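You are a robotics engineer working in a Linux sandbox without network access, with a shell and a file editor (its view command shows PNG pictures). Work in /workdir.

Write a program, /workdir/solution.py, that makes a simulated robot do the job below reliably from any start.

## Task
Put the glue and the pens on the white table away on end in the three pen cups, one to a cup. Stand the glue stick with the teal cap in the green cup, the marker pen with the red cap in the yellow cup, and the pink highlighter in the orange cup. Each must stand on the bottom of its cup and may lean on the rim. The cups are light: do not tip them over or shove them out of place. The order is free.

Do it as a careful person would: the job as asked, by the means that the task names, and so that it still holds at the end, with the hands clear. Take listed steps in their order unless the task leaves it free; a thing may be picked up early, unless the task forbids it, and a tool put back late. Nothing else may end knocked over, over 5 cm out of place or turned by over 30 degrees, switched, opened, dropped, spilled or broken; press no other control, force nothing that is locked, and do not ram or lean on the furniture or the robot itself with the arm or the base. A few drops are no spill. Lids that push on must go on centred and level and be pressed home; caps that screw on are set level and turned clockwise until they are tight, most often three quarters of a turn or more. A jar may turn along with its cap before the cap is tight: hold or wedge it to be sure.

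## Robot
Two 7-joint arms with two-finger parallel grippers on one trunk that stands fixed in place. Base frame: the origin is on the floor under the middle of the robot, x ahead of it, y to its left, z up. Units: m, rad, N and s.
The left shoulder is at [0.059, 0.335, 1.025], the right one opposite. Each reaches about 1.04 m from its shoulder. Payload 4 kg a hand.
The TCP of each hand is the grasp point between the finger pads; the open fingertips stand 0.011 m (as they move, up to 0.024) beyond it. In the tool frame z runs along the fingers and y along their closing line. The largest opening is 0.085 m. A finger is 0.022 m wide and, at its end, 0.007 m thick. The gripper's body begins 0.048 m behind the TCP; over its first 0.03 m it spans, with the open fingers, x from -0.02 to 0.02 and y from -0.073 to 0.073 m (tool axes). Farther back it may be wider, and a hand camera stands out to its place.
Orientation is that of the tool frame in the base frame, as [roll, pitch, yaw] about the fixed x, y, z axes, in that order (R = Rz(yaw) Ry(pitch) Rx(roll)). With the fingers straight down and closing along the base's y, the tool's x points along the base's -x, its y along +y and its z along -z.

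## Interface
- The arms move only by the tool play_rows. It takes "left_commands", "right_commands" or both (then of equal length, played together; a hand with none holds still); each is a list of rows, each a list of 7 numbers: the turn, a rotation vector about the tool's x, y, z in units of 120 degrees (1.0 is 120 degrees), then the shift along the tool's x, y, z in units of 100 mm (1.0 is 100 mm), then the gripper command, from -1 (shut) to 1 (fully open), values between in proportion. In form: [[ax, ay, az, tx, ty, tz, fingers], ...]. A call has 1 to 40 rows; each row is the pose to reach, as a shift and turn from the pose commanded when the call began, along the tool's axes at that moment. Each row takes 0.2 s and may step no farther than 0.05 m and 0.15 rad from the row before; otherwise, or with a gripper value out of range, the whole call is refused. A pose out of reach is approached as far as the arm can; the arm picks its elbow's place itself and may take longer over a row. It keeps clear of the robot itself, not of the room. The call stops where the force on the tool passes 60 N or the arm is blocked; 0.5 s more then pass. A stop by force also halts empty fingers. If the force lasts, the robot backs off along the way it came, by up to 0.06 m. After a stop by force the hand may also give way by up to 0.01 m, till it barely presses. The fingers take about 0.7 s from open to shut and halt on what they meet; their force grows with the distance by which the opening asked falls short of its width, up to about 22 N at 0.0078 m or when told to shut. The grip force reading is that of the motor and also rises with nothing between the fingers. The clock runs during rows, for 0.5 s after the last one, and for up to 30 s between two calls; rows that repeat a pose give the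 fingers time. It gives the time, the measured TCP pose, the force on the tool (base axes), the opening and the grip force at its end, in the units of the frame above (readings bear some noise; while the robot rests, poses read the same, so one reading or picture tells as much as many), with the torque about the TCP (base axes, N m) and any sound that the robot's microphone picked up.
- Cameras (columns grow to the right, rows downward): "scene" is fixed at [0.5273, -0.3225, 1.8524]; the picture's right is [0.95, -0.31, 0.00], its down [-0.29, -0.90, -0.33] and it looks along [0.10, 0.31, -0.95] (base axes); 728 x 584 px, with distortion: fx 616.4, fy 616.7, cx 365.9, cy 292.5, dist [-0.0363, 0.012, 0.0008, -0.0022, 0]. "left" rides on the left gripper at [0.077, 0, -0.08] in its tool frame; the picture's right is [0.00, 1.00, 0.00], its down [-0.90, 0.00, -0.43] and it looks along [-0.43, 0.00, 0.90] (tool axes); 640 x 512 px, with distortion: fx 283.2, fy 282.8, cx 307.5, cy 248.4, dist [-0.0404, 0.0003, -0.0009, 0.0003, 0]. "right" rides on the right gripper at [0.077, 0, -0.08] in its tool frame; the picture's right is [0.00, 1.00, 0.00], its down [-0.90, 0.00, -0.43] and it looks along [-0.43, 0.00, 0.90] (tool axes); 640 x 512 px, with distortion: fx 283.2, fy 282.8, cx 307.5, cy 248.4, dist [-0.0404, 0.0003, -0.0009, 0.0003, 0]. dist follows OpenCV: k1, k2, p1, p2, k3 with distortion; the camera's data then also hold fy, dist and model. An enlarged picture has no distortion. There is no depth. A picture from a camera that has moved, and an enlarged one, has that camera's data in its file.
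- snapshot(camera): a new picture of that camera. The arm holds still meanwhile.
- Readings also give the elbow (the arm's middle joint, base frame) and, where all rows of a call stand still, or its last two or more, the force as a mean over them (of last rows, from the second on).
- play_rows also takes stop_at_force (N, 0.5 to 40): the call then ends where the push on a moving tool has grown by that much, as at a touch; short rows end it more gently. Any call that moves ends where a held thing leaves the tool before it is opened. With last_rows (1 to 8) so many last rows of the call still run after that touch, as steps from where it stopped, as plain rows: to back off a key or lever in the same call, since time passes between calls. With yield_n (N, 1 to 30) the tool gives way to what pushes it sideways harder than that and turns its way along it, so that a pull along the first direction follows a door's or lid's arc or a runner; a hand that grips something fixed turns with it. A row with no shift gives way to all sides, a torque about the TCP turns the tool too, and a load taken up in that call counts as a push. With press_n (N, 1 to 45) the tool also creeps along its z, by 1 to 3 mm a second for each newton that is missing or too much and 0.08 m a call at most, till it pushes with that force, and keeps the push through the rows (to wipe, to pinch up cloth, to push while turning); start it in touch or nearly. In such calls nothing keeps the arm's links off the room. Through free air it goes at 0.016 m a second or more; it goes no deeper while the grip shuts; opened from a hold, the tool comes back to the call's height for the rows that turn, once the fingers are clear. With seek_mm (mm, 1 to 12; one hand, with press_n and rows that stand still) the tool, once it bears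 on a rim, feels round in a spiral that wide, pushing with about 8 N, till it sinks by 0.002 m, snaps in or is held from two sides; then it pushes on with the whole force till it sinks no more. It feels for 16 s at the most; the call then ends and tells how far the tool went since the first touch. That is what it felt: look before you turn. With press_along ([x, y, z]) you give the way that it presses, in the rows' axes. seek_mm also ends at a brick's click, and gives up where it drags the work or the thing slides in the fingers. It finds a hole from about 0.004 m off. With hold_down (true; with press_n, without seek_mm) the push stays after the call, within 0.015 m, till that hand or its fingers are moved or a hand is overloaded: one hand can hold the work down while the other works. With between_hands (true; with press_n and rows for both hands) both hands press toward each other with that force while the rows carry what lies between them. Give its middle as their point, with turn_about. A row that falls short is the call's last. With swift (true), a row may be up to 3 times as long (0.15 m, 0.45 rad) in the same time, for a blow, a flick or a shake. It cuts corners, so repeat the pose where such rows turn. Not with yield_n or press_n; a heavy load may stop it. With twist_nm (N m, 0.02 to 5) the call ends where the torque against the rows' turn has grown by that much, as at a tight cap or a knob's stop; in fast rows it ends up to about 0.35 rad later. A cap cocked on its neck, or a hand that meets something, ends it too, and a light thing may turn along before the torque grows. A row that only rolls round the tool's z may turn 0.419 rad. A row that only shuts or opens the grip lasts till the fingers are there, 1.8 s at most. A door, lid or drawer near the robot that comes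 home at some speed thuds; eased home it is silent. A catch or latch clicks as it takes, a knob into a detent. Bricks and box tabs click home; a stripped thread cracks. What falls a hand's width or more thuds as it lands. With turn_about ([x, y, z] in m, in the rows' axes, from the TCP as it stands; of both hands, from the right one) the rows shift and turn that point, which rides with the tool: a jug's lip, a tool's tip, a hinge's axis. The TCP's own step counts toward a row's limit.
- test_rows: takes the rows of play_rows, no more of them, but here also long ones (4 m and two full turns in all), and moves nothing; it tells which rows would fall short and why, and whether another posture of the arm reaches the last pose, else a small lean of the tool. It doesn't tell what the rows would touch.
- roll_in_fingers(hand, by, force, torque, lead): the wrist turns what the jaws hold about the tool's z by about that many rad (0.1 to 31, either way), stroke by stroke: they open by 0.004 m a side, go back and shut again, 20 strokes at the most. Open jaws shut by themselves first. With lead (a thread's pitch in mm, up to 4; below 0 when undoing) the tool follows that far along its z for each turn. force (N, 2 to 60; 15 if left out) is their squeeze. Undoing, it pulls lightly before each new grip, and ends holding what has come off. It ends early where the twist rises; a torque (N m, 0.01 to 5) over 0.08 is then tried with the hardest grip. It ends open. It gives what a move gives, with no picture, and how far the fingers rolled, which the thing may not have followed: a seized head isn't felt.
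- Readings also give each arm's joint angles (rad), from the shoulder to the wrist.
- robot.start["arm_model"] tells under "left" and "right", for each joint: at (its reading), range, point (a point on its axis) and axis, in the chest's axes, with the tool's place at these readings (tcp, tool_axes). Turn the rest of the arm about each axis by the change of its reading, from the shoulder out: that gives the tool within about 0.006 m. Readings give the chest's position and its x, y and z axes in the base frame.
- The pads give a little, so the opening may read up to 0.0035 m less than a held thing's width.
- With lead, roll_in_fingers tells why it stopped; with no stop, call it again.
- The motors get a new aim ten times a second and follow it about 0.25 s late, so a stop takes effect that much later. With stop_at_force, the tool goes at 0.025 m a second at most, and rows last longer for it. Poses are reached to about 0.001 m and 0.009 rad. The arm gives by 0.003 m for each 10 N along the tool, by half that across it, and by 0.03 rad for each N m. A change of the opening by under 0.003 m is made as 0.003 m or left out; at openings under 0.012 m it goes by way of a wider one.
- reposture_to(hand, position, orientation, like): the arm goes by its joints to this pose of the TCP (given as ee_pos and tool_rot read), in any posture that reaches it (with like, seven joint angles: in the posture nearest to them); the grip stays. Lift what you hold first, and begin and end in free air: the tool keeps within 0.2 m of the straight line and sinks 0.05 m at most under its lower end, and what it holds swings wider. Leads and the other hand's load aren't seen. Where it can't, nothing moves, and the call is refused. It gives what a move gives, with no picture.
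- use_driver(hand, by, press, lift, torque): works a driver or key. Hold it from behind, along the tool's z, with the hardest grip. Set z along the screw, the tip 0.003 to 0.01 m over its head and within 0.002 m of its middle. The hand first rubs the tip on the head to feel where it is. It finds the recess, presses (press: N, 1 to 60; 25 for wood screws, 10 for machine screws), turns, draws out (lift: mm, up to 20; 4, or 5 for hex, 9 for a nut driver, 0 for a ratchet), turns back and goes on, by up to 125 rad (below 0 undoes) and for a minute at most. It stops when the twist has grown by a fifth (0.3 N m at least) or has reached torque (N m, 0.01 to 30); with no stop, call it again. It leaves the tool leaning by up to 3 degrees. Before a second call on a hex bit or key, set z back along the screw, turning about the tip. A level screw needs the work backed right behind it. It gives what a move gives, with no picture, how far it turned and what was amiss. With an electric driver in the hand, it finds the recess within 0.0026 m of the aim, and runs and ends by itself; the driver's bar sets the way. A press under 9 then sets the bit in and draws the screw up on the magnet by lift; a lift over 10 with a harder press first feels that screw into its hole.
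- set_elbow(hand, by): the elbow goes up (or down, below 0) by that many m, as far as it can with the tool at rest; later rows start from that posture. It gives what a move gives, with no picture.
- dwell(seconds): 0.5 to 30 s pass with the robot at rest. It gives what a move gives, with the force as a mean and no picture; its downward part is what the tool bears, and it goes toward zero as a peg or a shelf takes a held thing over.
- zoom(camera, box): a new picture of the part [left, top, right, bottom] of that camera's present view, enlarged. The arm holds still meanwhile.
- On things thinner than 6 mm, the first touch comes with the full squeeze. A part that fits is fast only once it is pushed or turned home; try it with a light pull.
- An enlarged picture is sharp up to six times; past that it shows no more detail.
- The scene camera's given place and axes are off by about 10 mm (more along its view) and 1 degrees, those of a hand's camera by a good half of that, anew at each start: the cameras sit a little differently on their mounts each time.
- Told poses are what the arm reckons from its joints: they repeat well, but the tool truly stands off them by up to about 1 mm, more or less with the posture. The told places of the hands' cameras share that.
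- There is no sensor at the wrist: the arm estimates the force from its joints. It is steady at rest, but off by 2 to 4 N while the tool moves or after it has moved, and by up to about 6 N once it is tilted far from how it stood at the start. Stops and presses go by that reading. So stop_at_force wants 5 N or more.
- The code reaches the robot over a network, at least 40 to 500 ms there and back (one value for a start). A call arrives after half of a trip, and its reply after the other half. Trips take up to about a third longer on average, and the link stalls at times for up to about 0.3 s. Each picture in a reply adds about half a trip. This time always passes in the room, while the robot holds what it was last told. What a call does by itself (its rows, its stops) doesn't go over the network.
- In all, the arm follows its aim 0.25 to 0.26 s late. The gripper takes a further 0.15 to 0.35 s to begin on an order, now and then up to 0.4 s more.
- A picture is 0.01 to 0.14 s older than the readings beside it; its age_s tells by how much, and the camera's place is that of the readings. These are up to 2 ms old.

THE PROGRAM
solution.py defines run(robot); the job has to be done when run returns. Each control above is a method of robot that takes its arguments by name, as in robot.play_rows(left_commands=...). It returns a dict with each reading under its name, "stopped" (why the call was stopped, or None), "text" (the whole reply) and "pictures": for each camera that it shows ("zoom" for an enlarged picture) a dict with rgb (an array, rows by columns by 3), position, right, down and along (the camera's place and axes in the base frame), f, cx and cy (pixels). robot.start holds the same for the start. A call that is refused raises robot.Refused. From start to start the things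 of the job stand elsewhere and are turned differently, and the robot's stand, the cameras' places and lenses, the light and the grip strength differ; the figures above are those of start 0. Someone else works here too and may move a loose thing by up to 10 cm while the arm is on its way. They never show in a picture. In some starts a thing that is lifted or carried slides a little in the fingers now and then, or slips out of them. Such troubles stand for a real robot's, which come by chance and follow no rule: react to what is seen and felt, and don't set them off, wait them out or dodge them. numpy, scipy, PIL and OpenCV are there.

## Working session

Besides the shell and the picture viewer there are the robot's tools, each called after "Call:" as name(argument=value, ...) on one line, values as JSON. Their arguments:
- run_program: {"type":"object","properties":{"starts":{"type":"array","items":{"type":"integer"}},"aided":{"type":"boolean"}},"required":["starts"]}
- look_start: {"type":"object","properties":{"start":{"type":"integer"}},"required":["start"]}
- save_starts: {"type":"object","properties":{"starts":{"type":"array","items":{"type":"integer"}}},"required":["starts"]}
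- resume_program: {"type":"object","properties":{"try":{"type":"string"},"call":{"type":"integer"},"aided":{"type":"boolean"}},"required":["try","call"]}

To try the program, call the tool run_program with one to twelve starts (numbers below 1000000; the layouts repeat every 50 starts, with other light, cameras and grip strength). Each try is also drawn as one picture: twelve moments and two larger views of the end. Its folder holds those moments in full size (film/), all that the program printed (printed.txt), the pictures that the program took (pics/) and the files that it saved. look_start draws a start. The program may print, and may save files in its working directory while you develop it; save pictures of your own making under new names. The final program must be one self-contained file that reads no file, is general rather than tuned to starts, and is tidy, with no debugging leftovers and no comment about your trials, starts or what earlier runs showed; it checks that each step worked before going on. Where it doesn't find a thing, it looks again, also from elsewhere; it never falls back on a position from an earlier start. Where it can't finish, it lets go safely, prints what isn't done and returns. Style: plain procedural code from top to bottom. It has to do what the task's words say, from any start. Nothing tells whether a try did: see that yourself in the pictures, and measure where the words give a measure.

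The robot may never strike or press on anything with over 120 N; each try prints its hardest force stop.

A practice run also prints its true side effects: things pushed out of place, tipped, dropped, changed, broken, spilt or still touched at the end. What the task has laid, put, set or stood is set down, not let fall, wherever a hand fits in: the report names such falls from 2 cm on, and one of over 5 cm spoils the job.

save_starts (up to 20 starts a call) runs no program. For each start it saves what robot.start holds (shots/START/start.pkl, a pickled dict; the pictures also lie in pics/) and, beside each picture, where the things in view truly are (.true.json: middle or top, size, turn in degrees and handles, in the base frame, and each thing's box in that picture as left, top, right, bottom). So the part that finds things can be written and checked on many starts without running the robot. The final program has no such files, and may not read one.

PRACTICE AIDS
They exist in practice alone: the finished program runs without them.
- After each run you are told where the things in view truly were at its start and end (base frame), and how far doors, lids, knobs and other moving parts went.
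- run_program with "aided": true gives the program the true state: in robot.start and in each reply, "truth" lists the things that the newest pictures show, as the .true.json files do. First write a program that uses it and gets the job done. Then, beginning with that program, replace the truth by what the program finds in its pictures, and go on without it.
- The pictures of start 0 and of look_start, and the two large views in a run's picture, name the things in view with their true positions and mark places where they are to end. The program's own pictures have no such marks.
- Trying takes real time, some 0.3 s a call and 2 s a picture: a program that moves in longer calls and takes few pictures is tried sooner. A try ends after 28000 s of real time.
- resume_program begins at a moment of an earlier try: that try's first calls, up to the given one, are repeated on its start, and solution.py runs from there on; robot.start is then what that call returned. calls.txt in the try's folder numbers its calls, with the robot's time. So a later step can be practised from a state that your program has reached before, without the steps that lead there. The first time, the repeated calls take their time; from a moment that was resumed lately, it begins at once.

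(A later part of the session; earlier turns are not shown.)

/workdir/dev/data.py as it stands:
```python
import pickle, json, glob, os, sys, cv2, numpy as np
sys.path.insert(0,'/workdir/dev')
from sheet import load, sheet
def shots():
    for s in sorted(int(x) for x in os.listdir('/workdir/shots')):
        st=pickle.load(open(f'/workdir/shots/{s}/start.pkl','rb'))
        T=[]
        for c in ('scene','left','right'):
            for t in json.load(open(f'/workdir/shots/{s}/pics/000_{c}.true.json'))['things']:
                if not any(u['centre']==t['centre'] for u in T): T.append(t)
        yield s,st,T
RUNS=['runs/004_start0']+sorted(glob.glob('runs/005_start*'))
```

```bash
cd /workdir && cat dev/p_see.py dev/p_move.py
```

```text
# ---------------------------------------------------------------- seeing

def develop(camera, picture):
    """A view: the picture without distortion, white-balanced and split into blobs of each thing's colour."""
    lens = np.array([[picture["f"], 0, picture["cx"]], [0, picture["fy"], picture["cy"]], [0, 0, 1]])
    rgb = cv2.GaussianBlur(cv2.undistort(picture["rgb"], lens, np.array(picture["dist"])).astype(np.float32), (3, 3), 0)
    pale = rgb[rgb.min(2) >= 0.68 * rgb.max(2)]
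    white = np.median(pale[pale.min(1) >= 0.8 * np.percentile(pale.min(1), 97)], 0)
    hue, saturation, value = cv2.split(cv2.cvtColor(rgb / white, cv2.COLOR_RGB2HSV))
    view = {"camera": camera, "lens": lens, "size": np.array(hue.shape[::-1]), "position": np.array(picture["position"]),
            "axes": np.column_stack([picture[k] for k in ("right", "down", "along")]),
            "white": (value > 0.6) & (saturation < 0.12), "blobs": {}, "away": {}}
    for name, (first, last, least, most) in COLOUR.items():
        mask = ((hue - first) % 360 < last - first) & (saturation > least) & (saturation <= most) & (value > 0.08)
        contours = cv2.findContours(mask.astype(np.uint8), cv2.RETR_EXTERNAL, cv2.CHAIN_APPROX_NONE)[0]
        contours = sorted((c for c in contours if cv2.contourArea(c) >= 4), key=cv2.contourArea, reverse=True)
        view["blobs"][name] = [outer_border(c) for c in contours[:20]]
        view["away"][name] = cv2.distanceTransform((~mask).astype(np.uint8), cv2.DIST_L2, 3)
    return view


def outer_border(contour):
    hull = cv2.convexHull(contour)
    return np.array([p for p in contour[:, 0].tolist() if cv2.pointPolygonTest(hull, p, True) < 1], float)


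def remounted(view, error):
    """The view with its camera shifted and turned by the error of its mount."""
    return {**view, "position": view["position"] + view["axes"] @ error[:3], "axes": view["axes"] @ turn(error[3:])}


def project(view, points):
    seen = (points - view["position"]) @ view["axes"] @ view["lens"].T
    return seen[..., :2] / np.maximum(seen[..., 2:], 0.01)


def in_frame(view, pixels):
    return ((pixels > 1) & (pixels < view["size"] - 2)).all(-1)


def point_at(view, pixel, height):
    ray = view["axes"] @ np.linalg.solve(view["lens"], np.append(pixel, 1))
    return view["position"] + ray * (height - view["position"][2]) / min(ray[2], -1e-3)


def grain(view, point):
    """The length on the table that one pixel covers at that point."""
    sight = view["position"] - point
    return sight @ sight / max(sight[2], 0.01) / view["lens"][0, 0]


def outlines(view, name, pose):
    """The convex outline that each coloured part of the thing would have in the view."""
    centre, axis = pose
    across = unit(np.cross(axis, view["position"] - centre))
    facing, result = np.cross(across, axis), []
    for rings in SHAPE[name]:
        place, radius, share = np.array(rings).T[..., None, None]
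        angle = share * np.linspace(-np.pi, np.pi, 25)[:, None]
        flat = project(view, centre + place * axis + radius * (np.cos(angle) * facing + np.sin(angle) * across)).reshape(-1, 2)
        result.append(flat[cv2.convexHull(flat.astype(np.float32), returnPoints=False)[:, 0]])
    return result


def misfit(view, name, pose, border):
    """How many pixels each border point lies outside the thing's outlines (below zero: inside)."""
    gaps = []
    for corners in outlines(view, name, pose):
        sides = np.roll(corners, -1, 0) - corners
        long = np.linalg.norm(sides, axis=1) > 1e-3
        normals = unit(sides[long, ::-1] * [1, -1])
        gaps.append((border @ normals.T - (corners[long] * normals).sum(1)).max(1, initial=-999))
    return np.min(gaps, 0) + BORDER_INSET


def tempered(gaps, scale):
    """Misfits for least squares, with little weight on those far beyond the scale."""
    return scale * np.sign(gaps) * np.sqrt(np.log1p((gaps / scale) ** 2) * 40 / len(gaps))


def match(view, name, pose):
    """Compares the thing at that pose with the blobs that lie on it.

    Gives their border, the shares of it that are on the thing's outline and beyond it, and the share of the outline that shows.
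    """
    blobs, nothing = view["blobs"][name], {"border": [], "on": 0, "beyond": 1, "shown": 0}
    if not blobs or (pose[0] - view["position"]) @ view["axes"][:, 2] < 0.03:
        return nothing
    slack = 1.5 + 0.0015 * view["lens"][0, 0] / np.linalg.norm(pose[0] - view["position"])
    border, owner = np.vstack(blobs), np.repeat(np.arange(len(blobs)), [len(b) for b in blobs])
    gaps = misfit(view, name, pose, border)
    keep = np.isin(owner, owner[gaps < slack]) & in_frame(view, border)
    if keep.sum() < 15:
        return nothing
    samples = []
    for corners in outlines(view, name, pose):
        closed = np.vstack([corners, corners[:1]])
        length = np.append(0, np.cumsum(np.linalg.norm(np.diff(closed, axis=0), axis=1)))
        samples.append(np.column_stack([np.interp(np.arange(length[-1] + 1), length, column) for column in closed.T]))
    samples = np.vstack(samples)
    column, row = np.round(samples[in_frame(view, samples)]).astype(int).T
    return {"border": border[keep][::1 + keep.sum() // 120], "on": np.mean(np.abs(gaps[keep]) < slack),
            "beyond": np.mean(gaps[keep] > slack), "shown": np.sum(view["away"][name][row, column] < slack) / len(samples)}


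def fit(view, name, pose_of, guess, spread):
    """Moves the thing onto its blobs. pose_of makes a pose of the figures, which are expected within spread of the guess."""
    figures, spread = np.array(guess, float), np.array(spread)
    for scale in (4, 1):
        border = match(view, name, pose_of(figures))["border"]
        if len(border):
            figures = least_squares(lambda f: np.append(tempered(misfit(view, name, pose_of(f), border), scale), (f - guess) / spread),
                                    figures, x_scale=spread, ftol=1e-4, max_nfev=20).x
    return figures, match(view, name, pose_of(figures))


def resting(name, lying, figures):
    """The pose of a thing on the table, from its x, y and heading."""
    if lying:
        return np.append(figures[:2], TABLE + RADIUS[name]), heading(figures[2])
    return np.append(figures[:2], TABLE + LENGTH[name] / 2), UP


def resting_figures(pose):
    return np.append(pose[0][:2], np.arctan2(pose[1][1], pose[1][0]))


def locate(view, name, edge, known=None):
    """The thing's pose on the table, or None. A part of it must show at the known pose, or most of it elsewhere."""
    best, found = 0.62, None
    if known is not None:
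        lying = not upright(known)
        figures, result = fit(view, name, lambda f: resting(name, lying, f), resting_figures(known), (0.004, 0.004, 0.08))
        if (np.linalg.norm(figures[:2] - known[0][:2]) < 0.012 and result["beyond"] < 0.15 and result["on"] > 0.5
                and result["shown"] > (0.2 if name in CUPS else 0.45)):
            best, found = max(best, result["on"] * result["shown"] + 0.04), resting(name, lying, figures)
    place = np.mean(SHAPE[name][0], 0)[0]
    for blob in view["blobs"][name][:4]:
        for lying in (False, True) if name == "glue stick" else (name in JOBS,):
            spot = point_at(view, blob.mean(0), TABLE + (RADIUS[name] if lying else LENGTH[name] / 2 + place))
            if not (-0.02 < table_depth(edge, spot) < 0.33 and abs(spot[1]) < 0.7 and grain(view, spot) < 0.0045):
                continue
            guesses = [np.append((spot - lying * place * heading(a))[:2], a) for a in np.radians(np.arange(0, 360 if lying else 1, 15))]
            guesses.sort(key=lambda g: -match(view, name, resting(name, lying, g))["shown"])
            for guess in guesses[:3]:
                figures, result = fit(view, name, lambda f: resting(name, lying, f), guess, (0.05, 0.05, 1))
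                if result["on"] * result["shown"] > best:
                    best, found = result["on"] * result["shown"], resting(name, lying, figures)
    return found


def front_edge(views):
    """The table's front edge, where the floor gives way to white, as x at y = 0 and its slope."""
    xs, ys, found = np.arange(0.4, 0.9, 0.002), np.arange(-0.5, 0.5, 0.02), []
    for view in views:
        pixels = project(view, np.stack(np.broadcast_arrays(xs, ys[:, None], TABLE), -1))
        inside = in_frame(view, pixels)
        column, row = np.round(np.where(inside[..., None], pixels, 0)).astype(int).transpose(2, 0, 1)
        step = cv2.filter2D(np.where(inside, 2.0 * view["white"][row, column] - 1, 0), -1, np.repeat([[-1.0, 1.0]], 20, 1))
        found += [(xs[s.argmax()], y) for y, s in zip(ys, step) if s.max() > 36]
    return tuple(theilslopes(*np.array(found).T, method="joint"))[1::-1] if len(found) > 20 else None


def mount_errors(views, edge):
    """How each camera sits on its mount, from making all the views agree on where the things are."""
    sightings, first = [], {}
    for name in COLOUR:
        seen = [(view, pose) for view in views for pose in [locate(view, name, edge)] if pose is not None]
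        if len(seen) > 1:
            middle = np.median([pose[0] for _, pose in seen], 0)
            seen = [(view, pose) for view, pose in seen if np.linalg.norm(pose[0] - middle) < 0.05]
        if len(seen) > 1:
            first[name] = min(seen, key=lambda s: grain(s[0], middle))[1]
            sightings += [(view, name, match(view, name, pose)["border"]) for view, pose in seen]
    spread = np.repeat([0.012, 0.016] + [0.005, 0.008] * 2, 3)

    def disagreement(figures, scale):
        errors = dict(zip(CAMERAS, figures[:18].reshape(3, 6)))
        poses = {name: resting(name, not upright(first[name]), f) for name, f in zip(first, figures[18:].reshape(-1, 3))}
        return np.concatenate([2 * figures[:18] / spread] + [
            tempered(misfit(remounted(view, errors[view["camera"]]), name, poses[name], border), scale)
            for view, name, border in sightings])

    figures = np.append(np.zeros(18), [resting_figures(pose) for pose in first.values()])
    for scale in (10, 1.5):
        figures = least_squares(disagreement, figures, args=(scale,), x_scale=0.01, ftol=1e-4, max_nfev=15).x
    return dict(zip(CAMERAS, figures[:18].reshape(3, 6)))


def shifted(hold, figures):
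    """The hold after the thing has slid along itself, across itself and sideways, and swung between the pads."""
    foot, down = hold
    swing = turn(np.array([0, figures[3], 0]))
    return PADS + swing @ (foot - PADS + figures[0] * down + figures[1] * np.cross([0, 1, 0], down)) + [0, figures[2], 0], swing @ down


def seen_hold(view, name, hold, end, pos, rot):
    """How the thing sits in the fingers, as the hand's own camera shows it, or None."""
    def pose_of(figures):
        foot, down = shifted(hold, figures)
        return pos + rot @ (foot - down * LENGTH[name] / 2), end * rot @ down

    figures, result = fit(view, name, pose_of, np.zeros(4), (0.004, 0.001, 0.002, 0.15))
    return shifted(hold, figures * [1, 1, 0, 1]) if result["on"] * result["shown"] > 0.4 else None


def shows_in_cup(view, name, cup):
    """Tells whether the thing's colour shows in the mouth of the cup."""
    top = np.append(cup[0][:2], TABLE + LENGTH[name] - 0.01)
    return any(np.linalg.norm(point_at(view, blob.mean(0), top[2]) - top) < 0.045 for blob in view["blobs"][name])


# ---------------------------------------------------------------- moving

def tool_pose(world, hand):
    reading = world["reading"]
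    return np.array(reading[hand + "_ee_pos"]), Rotation.from_euler("xyz", reading[hand + "_tool_rot"]).as_matrix()


def finger_gap(world, hand):
    return world["reading"][hand + "_gripper_width"]


def rows_for(world, hand, path):
    pos, rot = tool_pose(world, hand)
    grip = float(np.clip(2 * world["opening"][hand] / FULL_OPENING - 1, -1, 1))
    return {hand + "_commands": [(turn_vector(rot.T @ r) / np.radians(120)).tolist() + (rot.T @ (p - pos) / 0.1).tolist() + [grip]
                                 for p, r in path]}


def can_follow(world, hand, path):
    return "would fall short" not in world["robot"].test_rows(**rows_for(world, hand, path))["text"]


def move(world, hand, path, step=0.03, **guard):
    """Takes the tool through the poses; tells whether it got to the last one."""
    (pos, rot), poses = tool_pose(world, hand), []
    for p, r in path:
        twist = turn_vector(rot.T @ r)
        count = max(1, int(np.ceil(max(np.linalg.norm(p - pos) / step, np.linalg.norm(twist) / 0.13))))
        poses += [(pos + (p - pos) * k / count, rot @ turn(twist * k / count)) for k in range(1, count + 1)]
        pos, rot = p, r
    for first in range(0, len(poses), 40):
        rows = poses[first:first + 40]
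        world["reading"] = world["robot"].play_rows(**rows_for(world, hand, rows), **guard)
        if world["reading"]["stopped"] or np.linalg.norm(tool_pose(world, hand)[0] - rows[-1][0]) > 0.006:
            return False
    return True


def set_fingers(world, hand, opening):
    world["opening"][hand] = opening
    move(world, hand, [tool_pose(world, hand)] * 3)


def overhead(world, hand, pos, rot):
    """A place in free air, above the given one but within easy reach and well off the printers."""
    top = np.array([pos[0] - max(0, table_depth(world["edge"], pos) - 0.12), pos[1], FREE_HEIGHT])
    wrist = top - WRIST_BACK * rot[:, 2] - world["arm"][hand]["point"][1]
    excess = np.linalg.norm(wrist[:2]) - np.sqrt(0.68 ** 2 - wrist[2] ** 2)
    return top - max(excess, 0) * unit(wrist * [1, 1, 0])


def reposture(world, hand, pos, rot, joints):
    """Goes by the joints through free air; tells whether the arm got there."""
    angles = Rotation.from_matrix(rot).as_euler("xyz")
    try:
        world["reading"] = world["robot"].reposture_to(hand=hand, position=pos.tolist(), orientation=angles.tolist(), like=joints.tolist())
    except world["robot"].Refused:
        return False
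    return np.linalg.norm(tool_pose(world, hand)[0] - pos) < 0.01


def stand_at(world, hand, lookout):
    """Takes the empty hand to a lookout, by its joints or else straight; tells whether it got there."""
    mirror = 1 if hand == "left" else -1
    lean, ahead, pos = lookout[0], heading(mirror * lookout[1]), np.array(lookout[2:]) * [1, mirror, 1]
    z, x = np.sin(lean) * ahead - np.cos(lean) * UP, np.cos(lean) * ahead + np.sin(lean) * UP
    rot = np.column_stack([x, np.cross(z, x), z])
    _, joints, cost = postures(world["arm"][hand], pos[None], rot[None])
    if any(reposture(world, hand, pos, rot, joints[k]) for k in np.argsort(cost)[:6:2]):
        return True
    return can_follow(world, hand, [(pos, rot)]) and move(world, hand, [(pos, rot)])


def withdraw(world, hand):
    """Takes the empty hand straight up, opens it and brings it to rest."""
    pos, rot = tool_pose(world, hand)
    if pos[2] < HOVER_HEIGHT + 0.03:
        move(world, hand, [(np.append(pos[:2], max(pos[2] + 0.11, HOVER_HEIGHT)), rot)], step=0.02)
    world["opening"][hand] = FULL_OPENING
    move(world, hand, [(overhead(world, hand, pos, rot), rot)])
    stand_at(world, hand, REST)
```

```bash
cd /workdir && cat dev/p_main.py; cat dev/x_log.py; cat dev/trace.py
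```

```text
# ---------------------------------------------------------------- looking about

def apart(name, pose, other):
    """How far the thing's ends lie apart in the two poses."""
    return np.linalg.norm(pose[0] - other[0]) + LENGTH[name] / 2 * np.linalg.norm(np.cross(pose[1], other[1]))


def observe(world, view):
    """Brings the known poses up to date, and notes in the view what it shows on the table and in the cups."""
    view["on table"], view["in cup"] = set(), set()
    for name in COLOUR:
        if name == world["held"]:
            continue
        if JOBS.get(name) in world["pose"] and shows_in_cup(view, name, world["pose"][JOBS[name]]):
            view["in cup"].add(name)
            if name in world["done"]:
                continue
        known = world["pose"].get(name)
        pose = locate(view, name, world["edge"], known)
        if pose is None or any(np.linalg.norm(pose[0][:2] - world["pose"][cup][0][:2]) < CUP_RADIUS
                               for cup in CUPS if cup != name and cup in world["pose"]):
            continue
        view["on table"].add(name)
        world["done"].discard(name)
        fineness = grain(view, pose[0])
        if known is None or fineness <= world["grain"][name] or apart(name, pose, known) > 0.004 + 3 * fineness:
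            world["pose"][name], world["grain"][name] = pose, fineness
    return view


def photograph(world, camera):
    return develop(camera, world["robot"].snapshot(camera=camera)["pictures"][camera])


def look(world, camera):
    return observe(world, remounted(photograph(world, camera), world["mount"][camera]))


def survey(world):
    """Views the table from several places to find its edge, the errors of the cameras' mounts and the things."""
    views = [develop(camera, picture) for camera, picture in world["robot"].start["pictures"].items()]
    for hand in HANDS:
        stand_at(world, hand, REST)
    for hand in HANDS:
        views += [photograph(world, hand) for lookout in LOOKOUTS + (REST,) if stand_at(world, hand, lookout)]
    views.append(photograph(world, "scene"))
    world["edge"] = front_edge(views)
    if world["edge"] is None:
        return False
    world["mount"] = mount_errors(views, world["edge"])
    views = [remounted(view, world["mount"][view["camera"]]) for view in views]
    world["edge"] = front_edge(views) or world["edge"]
    for view in views:
        observe(world, view)
    return True


def look_around(world):
    """Looks from more and more places until all things are accounted for; gives those that stand or lie on the table."""
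    found, in_cup = set(), []
    for camera, lookout in [(camera, None) for camera in CAMERAS] + [(hand, l) for l in LOOKOUTS + SPARE_LOOKOUTS for hand in HANDS]:
        if lookout is None or stand_at(world, camera, lookout):
            view = look(world, camera)
            found |= view["on table"]
            in_cup += view["in cup"]
        if lookout is not None:
            stand_at(world, camera, REST)
        stowed = {name for name in JOBS if name not in found and in_cup.count(name) >= (1 if name in world["done"] else 4)}
        if found | stowed == set(COLOUR):
            break
    world["done"] = stowed
    for name in stowed:
        world["pose"].pop(name, None)
    return found


# ---------------------------------------------------------------- the job

def next_plans(world, found):
    """Plans for the next move, the best first: a thing that is easy to put away, or else one to bring to a handier spot."""
    def weighed(name, for_cup):
        before = [plan for plan in world["tried"] if plan["name"] == name and plan["for cup"] == for_cup]
        plans = plans_for(world, name, for_cup)
        for plan in plans:
            plan["cost"] += 2 * sum((plan["hand"], plan["style"]) == (old["hand"], old["style"]) for old in before)
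            plan["cost"] += 0 if for_cup else 9 + 4 * len(before)
        return sorted(plans, key=lambda plan: plan["cost"])

    todo = [name for name, cup in JOBS.items()
            if {name, cup} <= found and sum(plan["name"] == name for plan in world["tried"]) < MOST_TRIES]
    hard = []
    for name in todo:
        plans = weighed(name, True)
        if plans and plans[0]["cost"] < 9:
            return plans
        hard += plans
    return sorted(hard + [plan for name in todo for plan in weighed(name, False)], key=lambda plan: plan["cost"])


def go_above(world, plan):
    """Brings the hand above the thing; tells whether the arm can follow the plan from there."""
    hand = plan["hand"]
    pos, rot = grasp(plan["name"], world["pose"][plan["name"]], plan["style"])[:2]
    top = overhead(world, hand, pos, rot)
    joints = follow(world["arm"][hand], plan["joints"][None], np.linspace(pos, top, 6)[None], np.tile(rot, (1, 6, 1, 1)))[0][0]
    down = [(np.append(pos[:2], HOVER_HEIGHT), rot), (pos, rot)]
    return reposture(world, hand, top, rot, joints) and any(can_follow(world, hand, down + list(zip(*way[1:]))) for way in plan["ways"][:4])


def pick_up(world, plan):
    """Goes down onto the thing, looking at it twice on the way, and grips it; gives the style of the grip, or None."""
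    name, hand, style = plan["name"], plan["hand"], plan["style"]
    pos, rot, _, world["opening"][hand] = grasp(name, world["pose"][name], style)
    path = []
    for height in (HOVER_HEIGHT, pos[2] + 0.025):
        old = world["pose"][name]
        if not move(world, hand, path + [(np.append(pos[:2], height), rot)]) or name not in look(world, hand)["on table"]:
            print("The", name, "is not where it was.")
            return None
        new = world["pose"][name]
        style = {**style, "end": style["end"] * np.sign(old[1] @ new[1])}
        if apart(name, old, new) > 0.025 or not np.isfinite(grasp_cost(world, hand, name, style)):
            print("The", name, "needs another grip than planned.")
            return None
        pos, rot = grasp(name, new, style)[:2]
        path = [(np.append(pos[:2], height), rot)]
    move(world, hand, path + [(pos, rot)], step=0.005, stop_at_force=12)
    if np.linalg.norm(tool_pose(world, hand)[0] - pos) > 0.005:
        print("The hand met something on its way to the", name + ".")
        return None
    opening = world["opening"][hand]
    set_fingers(world, hand, 0)
    if abs(finger_gap(world, hand) - 2 * RADIUS[name]) > 0.005:
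        print("The fingers missed the", name + ".")
        set_fingers(world, hand, opening)
        return None
    return style


def still_holds(world, hand, name):
    return finger_gap(world, hand) > RADIUS[name] and "left the tool" not in (world["reading"]["stopped"] or "")


def lower(world, hand, pos, rot):
    """Lowers the held thing till it bears on something; tells whether that is at the expected height."""
    move(world, hand, [(pos + 0.018 * UP, rot)], step=0.005, stop_at_force=12)
    for _ in range(2):
        if 0.004 < tool_pose(world, hand)[0][2] - pos[2] < 0.025:
            move(world, hand, [(pos - 0.01 * UP, rot)], step=0.0015, stop_at_force=6)
    return tool_pose(world, hand)[0][2] - pos[2] < 0.012


def cup_stays(world, hand, cup):
    """Tells whether the cup is seen, by this hand's camera or else by another, and stands where it stood."""
    old = world["pose"][cup]
    seen = any(cup in look(world, camera)["on table"] for camera in sorted(CAMERAS, key=lambda camera: camera != hand))
    return seen and apart(cup, old, world["pose"][cup]) < 0.01


def carry(world, plan, style):
    """Lifts the gripped thing and sets it down at its goal, checking on the way how it sits in the fingers.

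    If it sits too badly or the goal can't be reached, it goes back to where it was taken from.
    """
    name, hand, cup = plan["name"], plan["hand"], JOBS[plan["name"]]
    hold = planned = grasp(name, world["pose"].pop(name), style)[2]
    trail = [tool_pose(world, hand)] + lifted(world, name, hold, *tool_pose(world, hand))
    move(world, hand, trail[1:])
    for _ in range(6):
        if not still_holds(world, hand, name):
            break
        (pos, rot), view = tool_pose(world, hand), look(world, hand)
        seen = seen_hold(view, name, hold, style["end"], pos, rot)
        if seen is None or seen[1] @ planned[1] < np.cos(0.45) or abs(seen[1][2]) < 0.25 * plan["for cup"]:
            break
        if np.linalg.norm(np.cross(seen[0] - hold[0], hold[1])) > 0.005 or abs((seen[0] - hold[0]) @ hold[1]) > 0.008:
            hold = seen
        goals = cup_goals(world, name) if plan["for cup"] else plan["goals"]
        end_pos, end_rot = tool_for(hold, goals)
        off = np.linalg.norm(end_pos[:, :2] - pos[:2], axis=1) + 0.1 * np.linalg.norm(turn_vector(rot.T @ end_rot), axis=1)
        off[~np.isfinite(goal_costs(world, hand, name, hold, goals))] = np.inf
        if off.min() > 0.025:
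            ways = carries(world, hand, name, hold, pos, rot, np.array(world["reading"][hand + "_joint angles"]), goals)
            path = next((path for way in ways[:6] for path in [list(zip(*way[1:]))] if can_follow(world, hand, path)), None)
            if path is None or not move(world, hand, path[:-2]):
                break
            trail += path[:-2]
        elif not plan["for cup"] or cup in view["on table"] or cup_stays(world, hand, cup):
            end_pos, end_rot = end_pos[off.argmin()], end_rot[off.argmin()]
            above = [(np.append(end_pos[:2], pos[2]), end_rot)]
            landed = move(world, hand, above) and lower(world, hand, end_pos, end_rot)
            if not still_holds(world, hand, name):
                break
            if landed and (not plan["for cup"] or cup_stays(world, hand, cup)):
                set_fingers(world, hand, finger_gap(world, hand) + 0.008)
                if plan["for cup"]:
                    world["done"].add(name)
                return
            move(world, hand, above)
    if still_holds(world, hand, name):
        print("The", name, "goes back onto the table.")
        move(world, hand, [(p + 0.04 * UP, r) for p, r in trail[:1:-1]])
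        move(world, hand, trail[1::-1], step=0.005, stop_at_force=8)
        set_fingers(world, hand, finger_gap(world, hand) + 0.012)
    else:
        print("The", name, "slipped out of the fingers.")


def run(robot):
    world = {"robot": robot, "reading": robot.start, "arm": {hand: arm_chain(robot.start, hand) for hand in HANDS},
             "opening": dict.fromkeys(HANDS, FULL_OPENING), "pose": {}, "grain": {}, "held": None, "done": set(), "tried": []}
    plans = next_plans(world, look_around(world)) if survey(world) else []
    while plans:
        for plan in plans[:3]:
            world["tried"].append(plan)
            style = pick_up(world, plan) if (ready := go_above(world, plan)) else None
            if style is not None:
                world["held"] = plan["name"]
                carry(world, plan, style)
                world["held"] = None
            if ready:
                withdraw(world, plan["hand"])
                break
            stand_at(world, plan["hand"], REST)
        plans = next_plans(world, look_around(world))
    for name, cup in JOBS.items():
        print("The", name, "stands in the" if name in world["done"] else "has NOT been put into the", cup + ".")


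import pickle as _pickle, builtins as _b
class _Spy:
    def __init__(s, robot):
        s._r=robot; s.start=robot.start; s.Refused=robot.Refused; s.log=[('start',{},robot.start)]; s.notes=[]
    def __getattr__(s,n):
        def f(**k):
            try: r=getattr(s._r,n)(**k)
            except s.Refused as e:
                s.log.append((n,k,{'text':'REFUSED '+str(e)})); print('  [%s refused]'%n); raise
            s.log.append((n,k,r))
            if r.get('stopped') and 'as much as was asked' not in r['stopped']: print('  [%s stopped: %s]'%(n,r['stopped'][:70]))
            if 'would fall short' in r['text']: print('  [falls short]')
            return r
        return f
_spy=[None]
def print(*a): _b.print(len(_spy[0].log)-1,*a)
def _wrap(name,show):
    f=globals()[name]
    def g(*a,**k):
        r=f(*a,**k); _spy[0].notes.append((len(_spy[0].log)-1,name,show(a,r))); return r
    globals()[name]=g
def _above(a,r):
    p=a[1]; s=p['style']; print('>',p['name'][:4],p['hand'],'cup' if p['for cup'] else 'RELAY','%.1f'%p['cost'],'e%d p%.0f s%d a%.0f'%(s['end'],np.degrees(s['pitch']),s['side'],np.degrees(s['angle'])),'' if r else 'NOT READY'); return {k:p[k] for k in ('name','hand','style','cost','joints')}
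_wrap('go_above',_above)
_wrap('observe',lambda a,r:{'pose':dict(a[0]['pose']),'on':r['on table'],'in':r['in cup'],'camera':r['camera']})
_wrap('survey',lambda a,r:{'mount':a[0].get('mount'),'edge':a[0].get('edge')})
_wrap('seen_hold',lambda a,r:{'name':a[1],'hold':a[2],'end':a[3],'pos':a[4],'rot':a[5],'seen':r})
_wrap('lower',lambda a,r:{'d':tool_pose(a[0],a[1])[0]-a[2],'ok':r,'stop':a[0]['reading']['stopped']})
_run=run
def run(robot):
    spy=_spy[0]=_Spy(robot)
    try: _run(spy)
    finally:
        for n,k,r in spy.log:
            for p in r.get('pictures',{}).values():
                p['png']=cv2.imencode('.jpg',p.pop('rgb')[:,:,::-1],[1,97,cv2.IMWRITE_JPEG_SAMPLING_FACTOR,cv2.IMWRITE_JPEG_SAMPLING_FACTOR_444])[1]
        _pickle.dump(spy.log,open('log.pkl','wb')); _pickle.dump(spy.notes,open('notes.pkl','wb'))
from data import *
np.set_printoptions(precision=3,suppress=True,linewidth=190)
run=sys.argv[1]; L=load(run); N=pickle.load(open(run+'/notes.pkl','rb'))
a,b=(int(x) for x in sys.argv[2:4]) if len(sys.argv)>2 else (0,9999)
for i,(n,k,r) in enumerate(L):
    if not a<=i<=b: continue
    h=k.get('hand') or ('left' if 'left_commands' in k else 'right' if 'right_commands' in k else k.get('camera'))
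    s='%d %s %s'%(i,n[:6],h)
    if h+'_ee_pos' in r if h else 0: s+=' t%.0f %s w%.4f g%.0f F%s %s'%(r['time_s'],np.array(r[h+'_ee_pos']),r[h+'_gripper_width'],r[h+'_grip_force'],np.round(r[h+'_force']),(r['stopped'] or '')[:150])
    if n=='snapshot': s+=' '+' '.join('%s%s/%s/%s'%(t['name'][:4],t['centre'],t['yaw'],t['tilt']) for t in r.get('truth') or [] if t['name'] in ('glue stick','marker pen','highlighter'))
    print(s)
    for j,w,d in N:
        if j==i and w=='seen_hold': print('      hold',d['hold'][0],'seen',None if d['seen'] is None else (d['seen'][0],d['seen'][1]))
        if j==i and w=='lower': print('      lower',d['d'],d['ok'])
        if j==i and w=='observe': print('      obs',{k[:4]:(v[0][:2],round(float(np.degrees(np.arctan2(v[1][1],v[1][0])))) if v[1][2]<.5 else 'up') for k,v in d['pose'].items() if k in d['on'] and 'cup' not in k},[c[0] for c in d['on'] if 'cup' in c],d['in'] or '')
```

```bash
cd /workdir && python dev/trace.py runs/006_start1 10 100 | cut -c1-260
```

```text
10 snapsh right glue[0.729, -0.039, 0.818]/-4.0/0 mark[0.804, -0.084, 0.779]/1.0/0 high[0.684, -0.425, 0.778]/146.0/0
11 repost right t48 [ 0.63 -0.05  1.04] w0.0851 g0 F[ 0. -0.  0.] 
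12 snapsh right glue[0.729, -0.039, 0.818]/-4.0/0 mark[0.804, -0.084, 0.779]/1.0/0 high[0.684, -0.425, 0.778]/146.0/0
13 repost right t58 [ 0.501 -0.36   1.121] w0.0851 g0 F[1. 1. 1.] 
14 snapsh right glue[0.729, -0.039, 0.818]/-4.0/0 mark[0.804, -0.084, 0.779]/1.0/0 high[0.684, -0.425, 0.778]/146.0/0
15 snapsh scene glue[0.729, -0.039, 0.818]/-4.0/0 mark[0.804, -0.084, 0.779]/1.0/0 high[0.684, -0.425, 0.778]/146.0/0
      obs {'glue': (array([ 0.729, -0.041]), 'up'), 'mark': (array([ 0.804, -0.084]), 0), 'high': (array([ 0.675, -0.422]), -34)} ['y', 'g', 'o'] 
      obs {'glue': (array([ 0.729, -0.041]), 'up'), 'mark': (array([ 0.804, -0.084]), 0)} ['o', 'g'] 
      obs {} ['o', 'y'] 
      obs {} ['g', 'y'] 
      obs {'mark': (array([ 0.805, -0.087]), 0)} ['g', 'y'] 
      obs {'glue': (array([ 0.729, -0.041]), 'up'), 'mark': (array([ 0.805, -0.087]), 0), 'high': (array([ 0.675, -0.422]), -34)} ['y', 'g', 'o'] 
      obs {'glue': (array([ 0.729, -0.041]), 'up'), 'mark': (array([ 0.805, -0.087]), 0), 'high': (array([ 0.682, -0.426]), 146)} ['o'] 
      obs {'glue': (array([ 0.729, -0.04 ]), 'up'), 'mark': (array([ 0.804, -0.084]), 1), 'high': (array([ 0.682, -0.426]), 146)} ['y', 'o'] 
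      obs {'glue': (array([ 0.729, -0.04 ]), 'up'), 'mark': (array([ 0.804, -0.084]), 1), 'high': (array([ 0.682, -0.426]), 146)} ['y', 'g', 'o'] 
      obs {'glue': (array([ 0.729, -0.04 ]), 'up'), 'mark': (array([ 0.804, -0.084]), 1), 'high': (array([ 0.682, -0.426]), 146)} ['y', 'g', 'o'] 
16 snapsh scene glue[0.729, -0.039, 0.818]/-4.0/0 mark[0.804, -0.084, 0.779]/1.0/0 high[0.684, -0.425, 0.778]/146.0/0
      obs {'glue': (array([ 0.729, -0.04 ]), 'up'), 'mark': (array([ 0.804, -0.084]), 1), 'high': (array([ 0.682, -0.426]), 146)} ['y', 'g', 'o'] 
17 repost left t73 [0.639 0.013 1.12 ] w0.0851 g0 F[-1.  2.  2.] 
18 test_r left
19 play_r left t76 [ 0.724 -0.038  0.961] w0.0604 g0 F[-2.  0.  2.] 
20 snapsh left glue[0.729, -0.039, 0.818]/-4.0/0 mark[0.804, -0.084, 0.779]/1.0/0 high[0.684, -0.425, 0.778]/146.0/0
      obs {'glue': (array([ 0.731, -0.04 ]), 'up'), 'mark': (array([ 0.805, -0.085]), 0)} ['o', 'y'] 
21 play_r left t78 [ 0.726 -0.038  0.9  ] w0.0604 g0 F[-0.  2.  1.] 
22 snapsh left glue[0.729, -0.039, 0.818]/-4.0/0 mark[0.804, -0.084, 0.779]/1.0/0 high[0.684, -0.425, 0.778]/146.0/0
      obs {'glue': (array([ 0.731, -0.04 ]), 'up'), 'mark': (array([ 0.805, -0.085]), 0)} ['o', 'y'] 
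23 play_r left t80 [ 0.725 -0.038  0.876] w0.0604 g0 F[-1.  0.  1.] 
24 play_r left t83 [ 0.725 -0.038  0.876] w0.0249 g39 F[-0.  0.  1.] 
25 play_r left t84 [ 0.725 -0.038  0.995] w0.0249 g39 F[-1. -0. -1.] 
26 snapsh left glue[0.728, -0.039, 0.937]/-4.0/0 mark[0.804, -0.084, 0.779]/1.0/0 high[0.684, -0.425, 0.778]/146.0/0
      obs {'mark': (array([ 0.805, -0.085]), 0)} ['o', 'y'] 
      hold [-0.031  0.     0.101] seen (array([-0.03 ,  0.   ,  0.097]), array([-0.37 ,  0.   ,  0.929]))
27 test_r left
28 play_r left t88 [0.734 0.14  0.998] w0.0000 g32 F[ 0.  1. -1.] stopped in row 13 (left hand): the held thing left the tool; the commanded pose is now the measured one
29 play_r left t90 [0.7   0.149 1.12 ] w0.0851 g0 F[-1.  0.  1.] 
30 repost left t94 [0.5  0.36 1.12] w0.0851 g0 F[-1.  2.  1.] 
31 snapsh scene glue[0.718, -0.05, 0.783]/93.0/90 mark[0.804, -0.084, 0.779]/1.0/0 high[0.684, -0.425, 0.778]/146.0/0
      obs {'mark': (array([ 0.805, -0.085]), 0), 'high': (array([ 0.682, -0.426]), 146), 'glue': (array([ 0.719, -0.05 ]), -176)} ['y', 'g', 'o'] 
32 repost left t104 [ 0.664 -0.054  1.12 ] w0.0851 g0 F[-3.  2.  1.] 
33 test_r left
34 play_r left t106 [ 0.663 -0.055  0.96 ] w0.0492 g0 F[-0.  2.  1.] 
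35 snapsh left glue[0.718, -0.05, 0.783]/93.0/90 mark[0.804, -0.084, 0.779]/1.0/0 high[0.684, -0.425, 0.778]/146.0/0
      obs {'mark': (array([ 0.805, -0.085]), 0), 'glue': (array([ 0.719, -0.05 ]), -177)} ['o', 'y'] 
36 play_r left t109 [ 0.664 -0.052  0.822] w0.0492 g0 F[-3.  1.  1.] 
37 snapsh left glue[0.718, -0.05, 0.783]/93.0/90 mark[0.804, -0.084, 0.779]/1.0/0 high[0.684, -0.425, 0.778]/146.0/0
      obs {'mark': (array([ 0.805, -0.085]), 0), 'glue': (array([ 0.72, -0.05]), -177)} [] 
38 play_r left t112 [ 0.663 -0.052  0.796] w0.0492 g0 F[-2.  1.  2.] 
39 play_r left t114 [ 0.664 -0.052  0.797] w0.0249 g39 F[-2.  1.  2.] 
40 play_r left t115 [ 0.664 -0.053  0.917] w0.0249 g38 F[-1.  0. -0.] 
41 snapsh left glue[0.718, -0.05, 0.903]/92.0/90 mark[0.804, -0.084, 0.779]/1.0/0 high[0.684, -0.425, 0.778]/146.0/0
      obs {'mark': (array([ 0.805, -0.085]), 0)} ['o', 'y'] 
      hold [ 0.064 -0.     0.084] seen (array([ 0.066, -0.   ,  0.083]), array([ 0.717, -0.   ,  0.697]))
42 test_r left
43 play_r left t122 [0.729 0.296 0.986] w0.0000 g31 F[-1.  0.  0.] stopped in row 24 (left hand): the held thing left the tool; the commanded pose is now the measured one
44 play_r left t124 [0.728 0.296 1.097] w0.0000 g31 F[ 1.  1. -1.] 
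45 play_r left t125 [0.713 0.302 1.119] w0.0851 g0 F[-1.  0.  1.] 
46 repost left t131 [0.5   0.36  1.119] w0.0851 g0 F[-1.  1.  1.] 
47 snapsh scene glue[0.74, 0.327, 0.783]/-146.0/90 mark[0.804, -0.084, 0.779]/1.0/0 high[0.684, -0.425, 0.778]/146.0/0
      obs {'mark': (array([ 0.805, -0.085]), 0), 'high': (array([ 0.682, -0.426]), 146), 'glue': (array([0.742, 0.325]), 122)} ['y', 'g', 'o'] 
48 repost left t140 [ 0.686 -0.037  1.12 ] w0.0851 g0 F[-1.  1.  0.] 
49 test_r left
50 play_r left t142 [ 0.756 -0.086  0.961] w0.0409 g0 F[-2.  2.  2.] 
51 snapsh left glue[0.74, 0.327, 0.783]/-146.0/90 mark[0.804, -0.084, 0.779]/1.0/0 high[0.684, -0.425, 0.778]/146.0/0
      obs {'mark': (array([ 0.805, -0.085]), 0)} ['o', 'y'] 
52 play_r left t145 [ 0.755 -0.086  0.823] w0.0409 g0 F[-1.  2.  0.] 
53 snapsh left glue[0.74, 0.327, 0.783]/-146.0/90 mark[0.804, -0.084, 0.779]/1.0/0 high[0.684, -0.425, 0.778]/146.0/0
      obs {'mark': (array([ 0.805, -0.084]), 0)} [] 
54 play_r left t147 [ 0.755 -0.084  0.797] w0.0409 g0 F[-1.  1.  2.] 
55 play_r left t149 [ 0.755 -0.084  0.797] w0.0167 g39 F[-1.  1.  2.] 
56 play_r left t151 [ 0.751 -0.084  0.916] w0.0000 g24 F[-2. -1.  2.] stopped in row 5 (left hand): the held thing left the tool; the commanded pose is now the measured one
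57 play_r left t153 [ 0.75  -0.084  1.026] w0.0000 g24 F[-1.  5.  1.] 
58 play_r left t154 [ 0.685 -0.035  1.12 ] w0.0851 g0 F[-1.  2.  2.] 
59 repost left t161 [0.501 0.36  1.12 ] w0.0851 g0 F[-0.  1.  0.] 
60 snapsh scene glue[0.74, 0.327, 0.783]/-146.0/90 mark[0.79, -0.085, 0.779]/-2.0/18 high[0.684, -0.425, 0.778]/146.0/0
      obs {'high': (array([ 0.682, -0.426]), 146), 'glue': (array([0.742, 0.325]), 122), 'mark': (array([ 0.79 , -0.085]), -3)} ['y', 'g', 'o'] 
61 repost left t170 [ 0.73  -0.075  1.12 ] w0.0851 g0 F[-1.  0.  0.] 
62 test_r left
63 play_r left t173 [ 0.737 -0.084  0.961] w0.0416 g0 F[-1.  0.  3.] 
64 snapsh left glue[0.74, 0.327, 0.783]/-146.0/90 mark[0.79, -0.085, 0.779]/-2.0/18 high[0.684, -0.425, 0.778]/146.0/0
      obs {'mark': (array([ 0.79 , -0.085]), -3)} ['o', 'y'] 
65 play_r left t175 [ 0.738 -0.082  0.821] w0.0416 g0 F[-1.  2. -0.] 
66 snapsh left glue[0.74, 0.327, 0.783]/-146.0/90 mark[0.79, -0.085, 0.779]/-2.0/18 high[0.684, -0.425, 0.778]/146.0/0
      obs {'mark': (array([ 0.79 , -0.085]), -3)} [] 
67 play_r left t178 [ 0.739 -0.083  0.797] w0.0416 g0 F[1. 1. 3.] 
68 play_r left t180 [ 0.739 -0.082  0.797] w0.0167 g39 F[0. 1. 3.] 
69 play_r left t182 [ 0.739 -0.082  0.917] w0.0167 g39 F[-1.  1.  0.] 
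70 snapsh left glue[0.74, 0.327, 0.783]/-146.0/90 mark[0.791, -0.085, 0.899]/-2.0/18 high[0.684, -0.425, 0.778]/146.0/0
      obs {} ['o', 'y'] 
      hold [ 0.072 -0.     0.097] seen (array([ 0.073, -0.   ,  0.096]), array([ 0.719, -0.   ,  0.695]))
71 test_r left
72 play_r left t190 [0.808 0.12  1.01 ] w0.0000 g29 F[-2.  0.  1.] stopped in row 31 (left hand): the held thing left the tool; the commanded pose is now the measured one
73 play_r left t192 [0.743 0.12  1.12 ] w0.0851 g0 F[-4.  1.  1.] 
74 repost left t198 [0.5  0.36 1.12] w0.0851 g0 F[0. 2. 2.] 
75 snapsh scene glue[0.74, 0.327, 0.783]/-146.0/90 mark[0.829, 0.126, 0.842]/-51.0/90 high[0.684, -0.425, 0.778]/146.0/0
      obs {'high': (array([ 0.682, -0.426]), 146), 'glue': (array([0.742, 0.325]), 122)} ['y', 'g', 'o'] {'marker pen'}
76 snapsh left glue[0.74, 0.327, 0.783]/-146.0/90 mark[0.829, 0.126, 0.842]/-51.0/90 high[0.684, -0.425, 0.778]/146.0/0
      obs {'high': (array([ 0.682, -0.426]), 146), 'glue': (array([0.743, 0.325]), 123)} ['y', 'g', 'o'] {'marker pen'}
77 snapsh right glue[0.74, 0.327, 0.783]/-146.0/90 mark[0.829, 0.126, 0.842]/-51.0/90 high[0.684, -0.425, 0.778]/146.0/0
      obs {'high': (array([ 0.682, -0.426]), 146), 'glue': (array([0.743, 0.325]), 123)} ['y', 'g', 'o'] 
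78 repost left t203 [0.66 0.36 1.06] w0.0851 g0 F[ 1.  0. -0.] 
79 snapsh left glue[0.74, 0.327, 0.783]/-146.0/90 mark[0.829, 0.126, 0.842]/-51.0/90 high[0.684, -0.425, 0.778]/146.0/0
      obs {'glue': (array([0.742, 0.325]), 124)} ['g', 'y'] {'marker pen'}
80 repost left t206 [0.5  0.36 1.12] w0.0851 g0 F[0. 1. 0.] 
81 repost right t209 [ 0.66 -0.36  1.06] w0.0851 g0 F[2. 0. 2.] 
82 snapsh right glue[0.74, 0.327, 0.783]/-146.0/90 mark[0.829, 0.126, 0.842]/-51.0/90 high[0.684, -0.425, 0.778]/146.0/0
      obs {'high': (array([ 0.682, -0.426]), 146)} ['o'] 
83 repost right t213 [ 0.5   -0.36   1.121] w0.0851 g0 F[ 2. -0.  1.] 
84 repost left t223 [0.63 0.05 1.04] w0.0851 g0 F[-2. -0.  0.] 
85 snapsh left glue[0.74, 0.327, 0.783]/-146.0/90 mark[0.829, 0.126, 0.842]/-51.0/90 high[0.684, -0.425, 0.778]/146.0/0
      obs {'glue': (array([0.742, 0.325]), 124)} ['g', 'y'] {'marker pen'}
86 repost left t233 [0.5  0.36 1.12] w0.0851 g0 F[0. 2. 1.] 
87 repost right t242 [ 0.64  -0.398  1.119] w0.0851 g0 F[2. 1. 1.] 
88 test_r right
89 play_r right t244 [ 0.64  -0.397  0.96 ] w0.0401 g0 F[ 1. -1.  2.] 
90 snapsh right glue[0.74, 0.327, 0.783]/-146.0/90 mark[0.829, 0.126, 0.842]/-51.0/90 high[0.684, -0.425, 0.778]/146.0/0
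      obs {'high': (array([ 0.683, -0.425]), 146)} ['o'] 
91 play_r right t246 [ 0.642 -0.397  0.823] w0.0401 g0 F[-1.  0. -0.] 
92 snapsh right glue[0.74, 0.327, 0.783]/-146.0/90 mark[0.829, 0.126, 0.842]/-51.0/90 high[0.684, -0.425, 0.778]/146.0/0
      obs {'high': (array([ 0.684, -0.426]), 146)} ['o'] 
93 play_r right t249 [ 0.641 -0.398  0.797] w0.0401 g0 F[-0.  0. -1.] 
94 play_r right t251 [ 0.641 -0.398  0.797] w0.0167 g38 F[-0.  0. -1.] 
95 play_r right t252 [ 0.641 -0.398  0.882] w0.0000 g30 F[ 0. -1. -1.] stopped in row 4 (right hand): the held thing left the tool; the commanded pose is now the measured one
96 play_r right t254 [ 0.64  -0.398  0.992] w0.0000 g30 F[ 1. -0.  1.] 
97 play_r right t256 [ 0.641 -0.398  1.12 ] w0.0851 g0 F[0. 0. 2.] 
98 repost right t264 [ 0.5  -0.36  1.12] w0.0851 g0 F[2. 1. 1.] 
99 snapsh scene glue[0.74, 0.327, 0.783]/-146.0/90 mark[0.829, 0.126, 0.842]/-51.0/90 high[0.683, -0.425, 0.779]/146.0/0
      obs {'glue': (array([0.742, 0.325]), 124), 'high': (array([ 0.674, -0.421]), -34)} ['y', 'g', 'o'] {'marker pen'}
100 repost right t274 [ 0.631 -0.393  1.12 ] w0.0851 g0 F[0. 2. 1.] 
```

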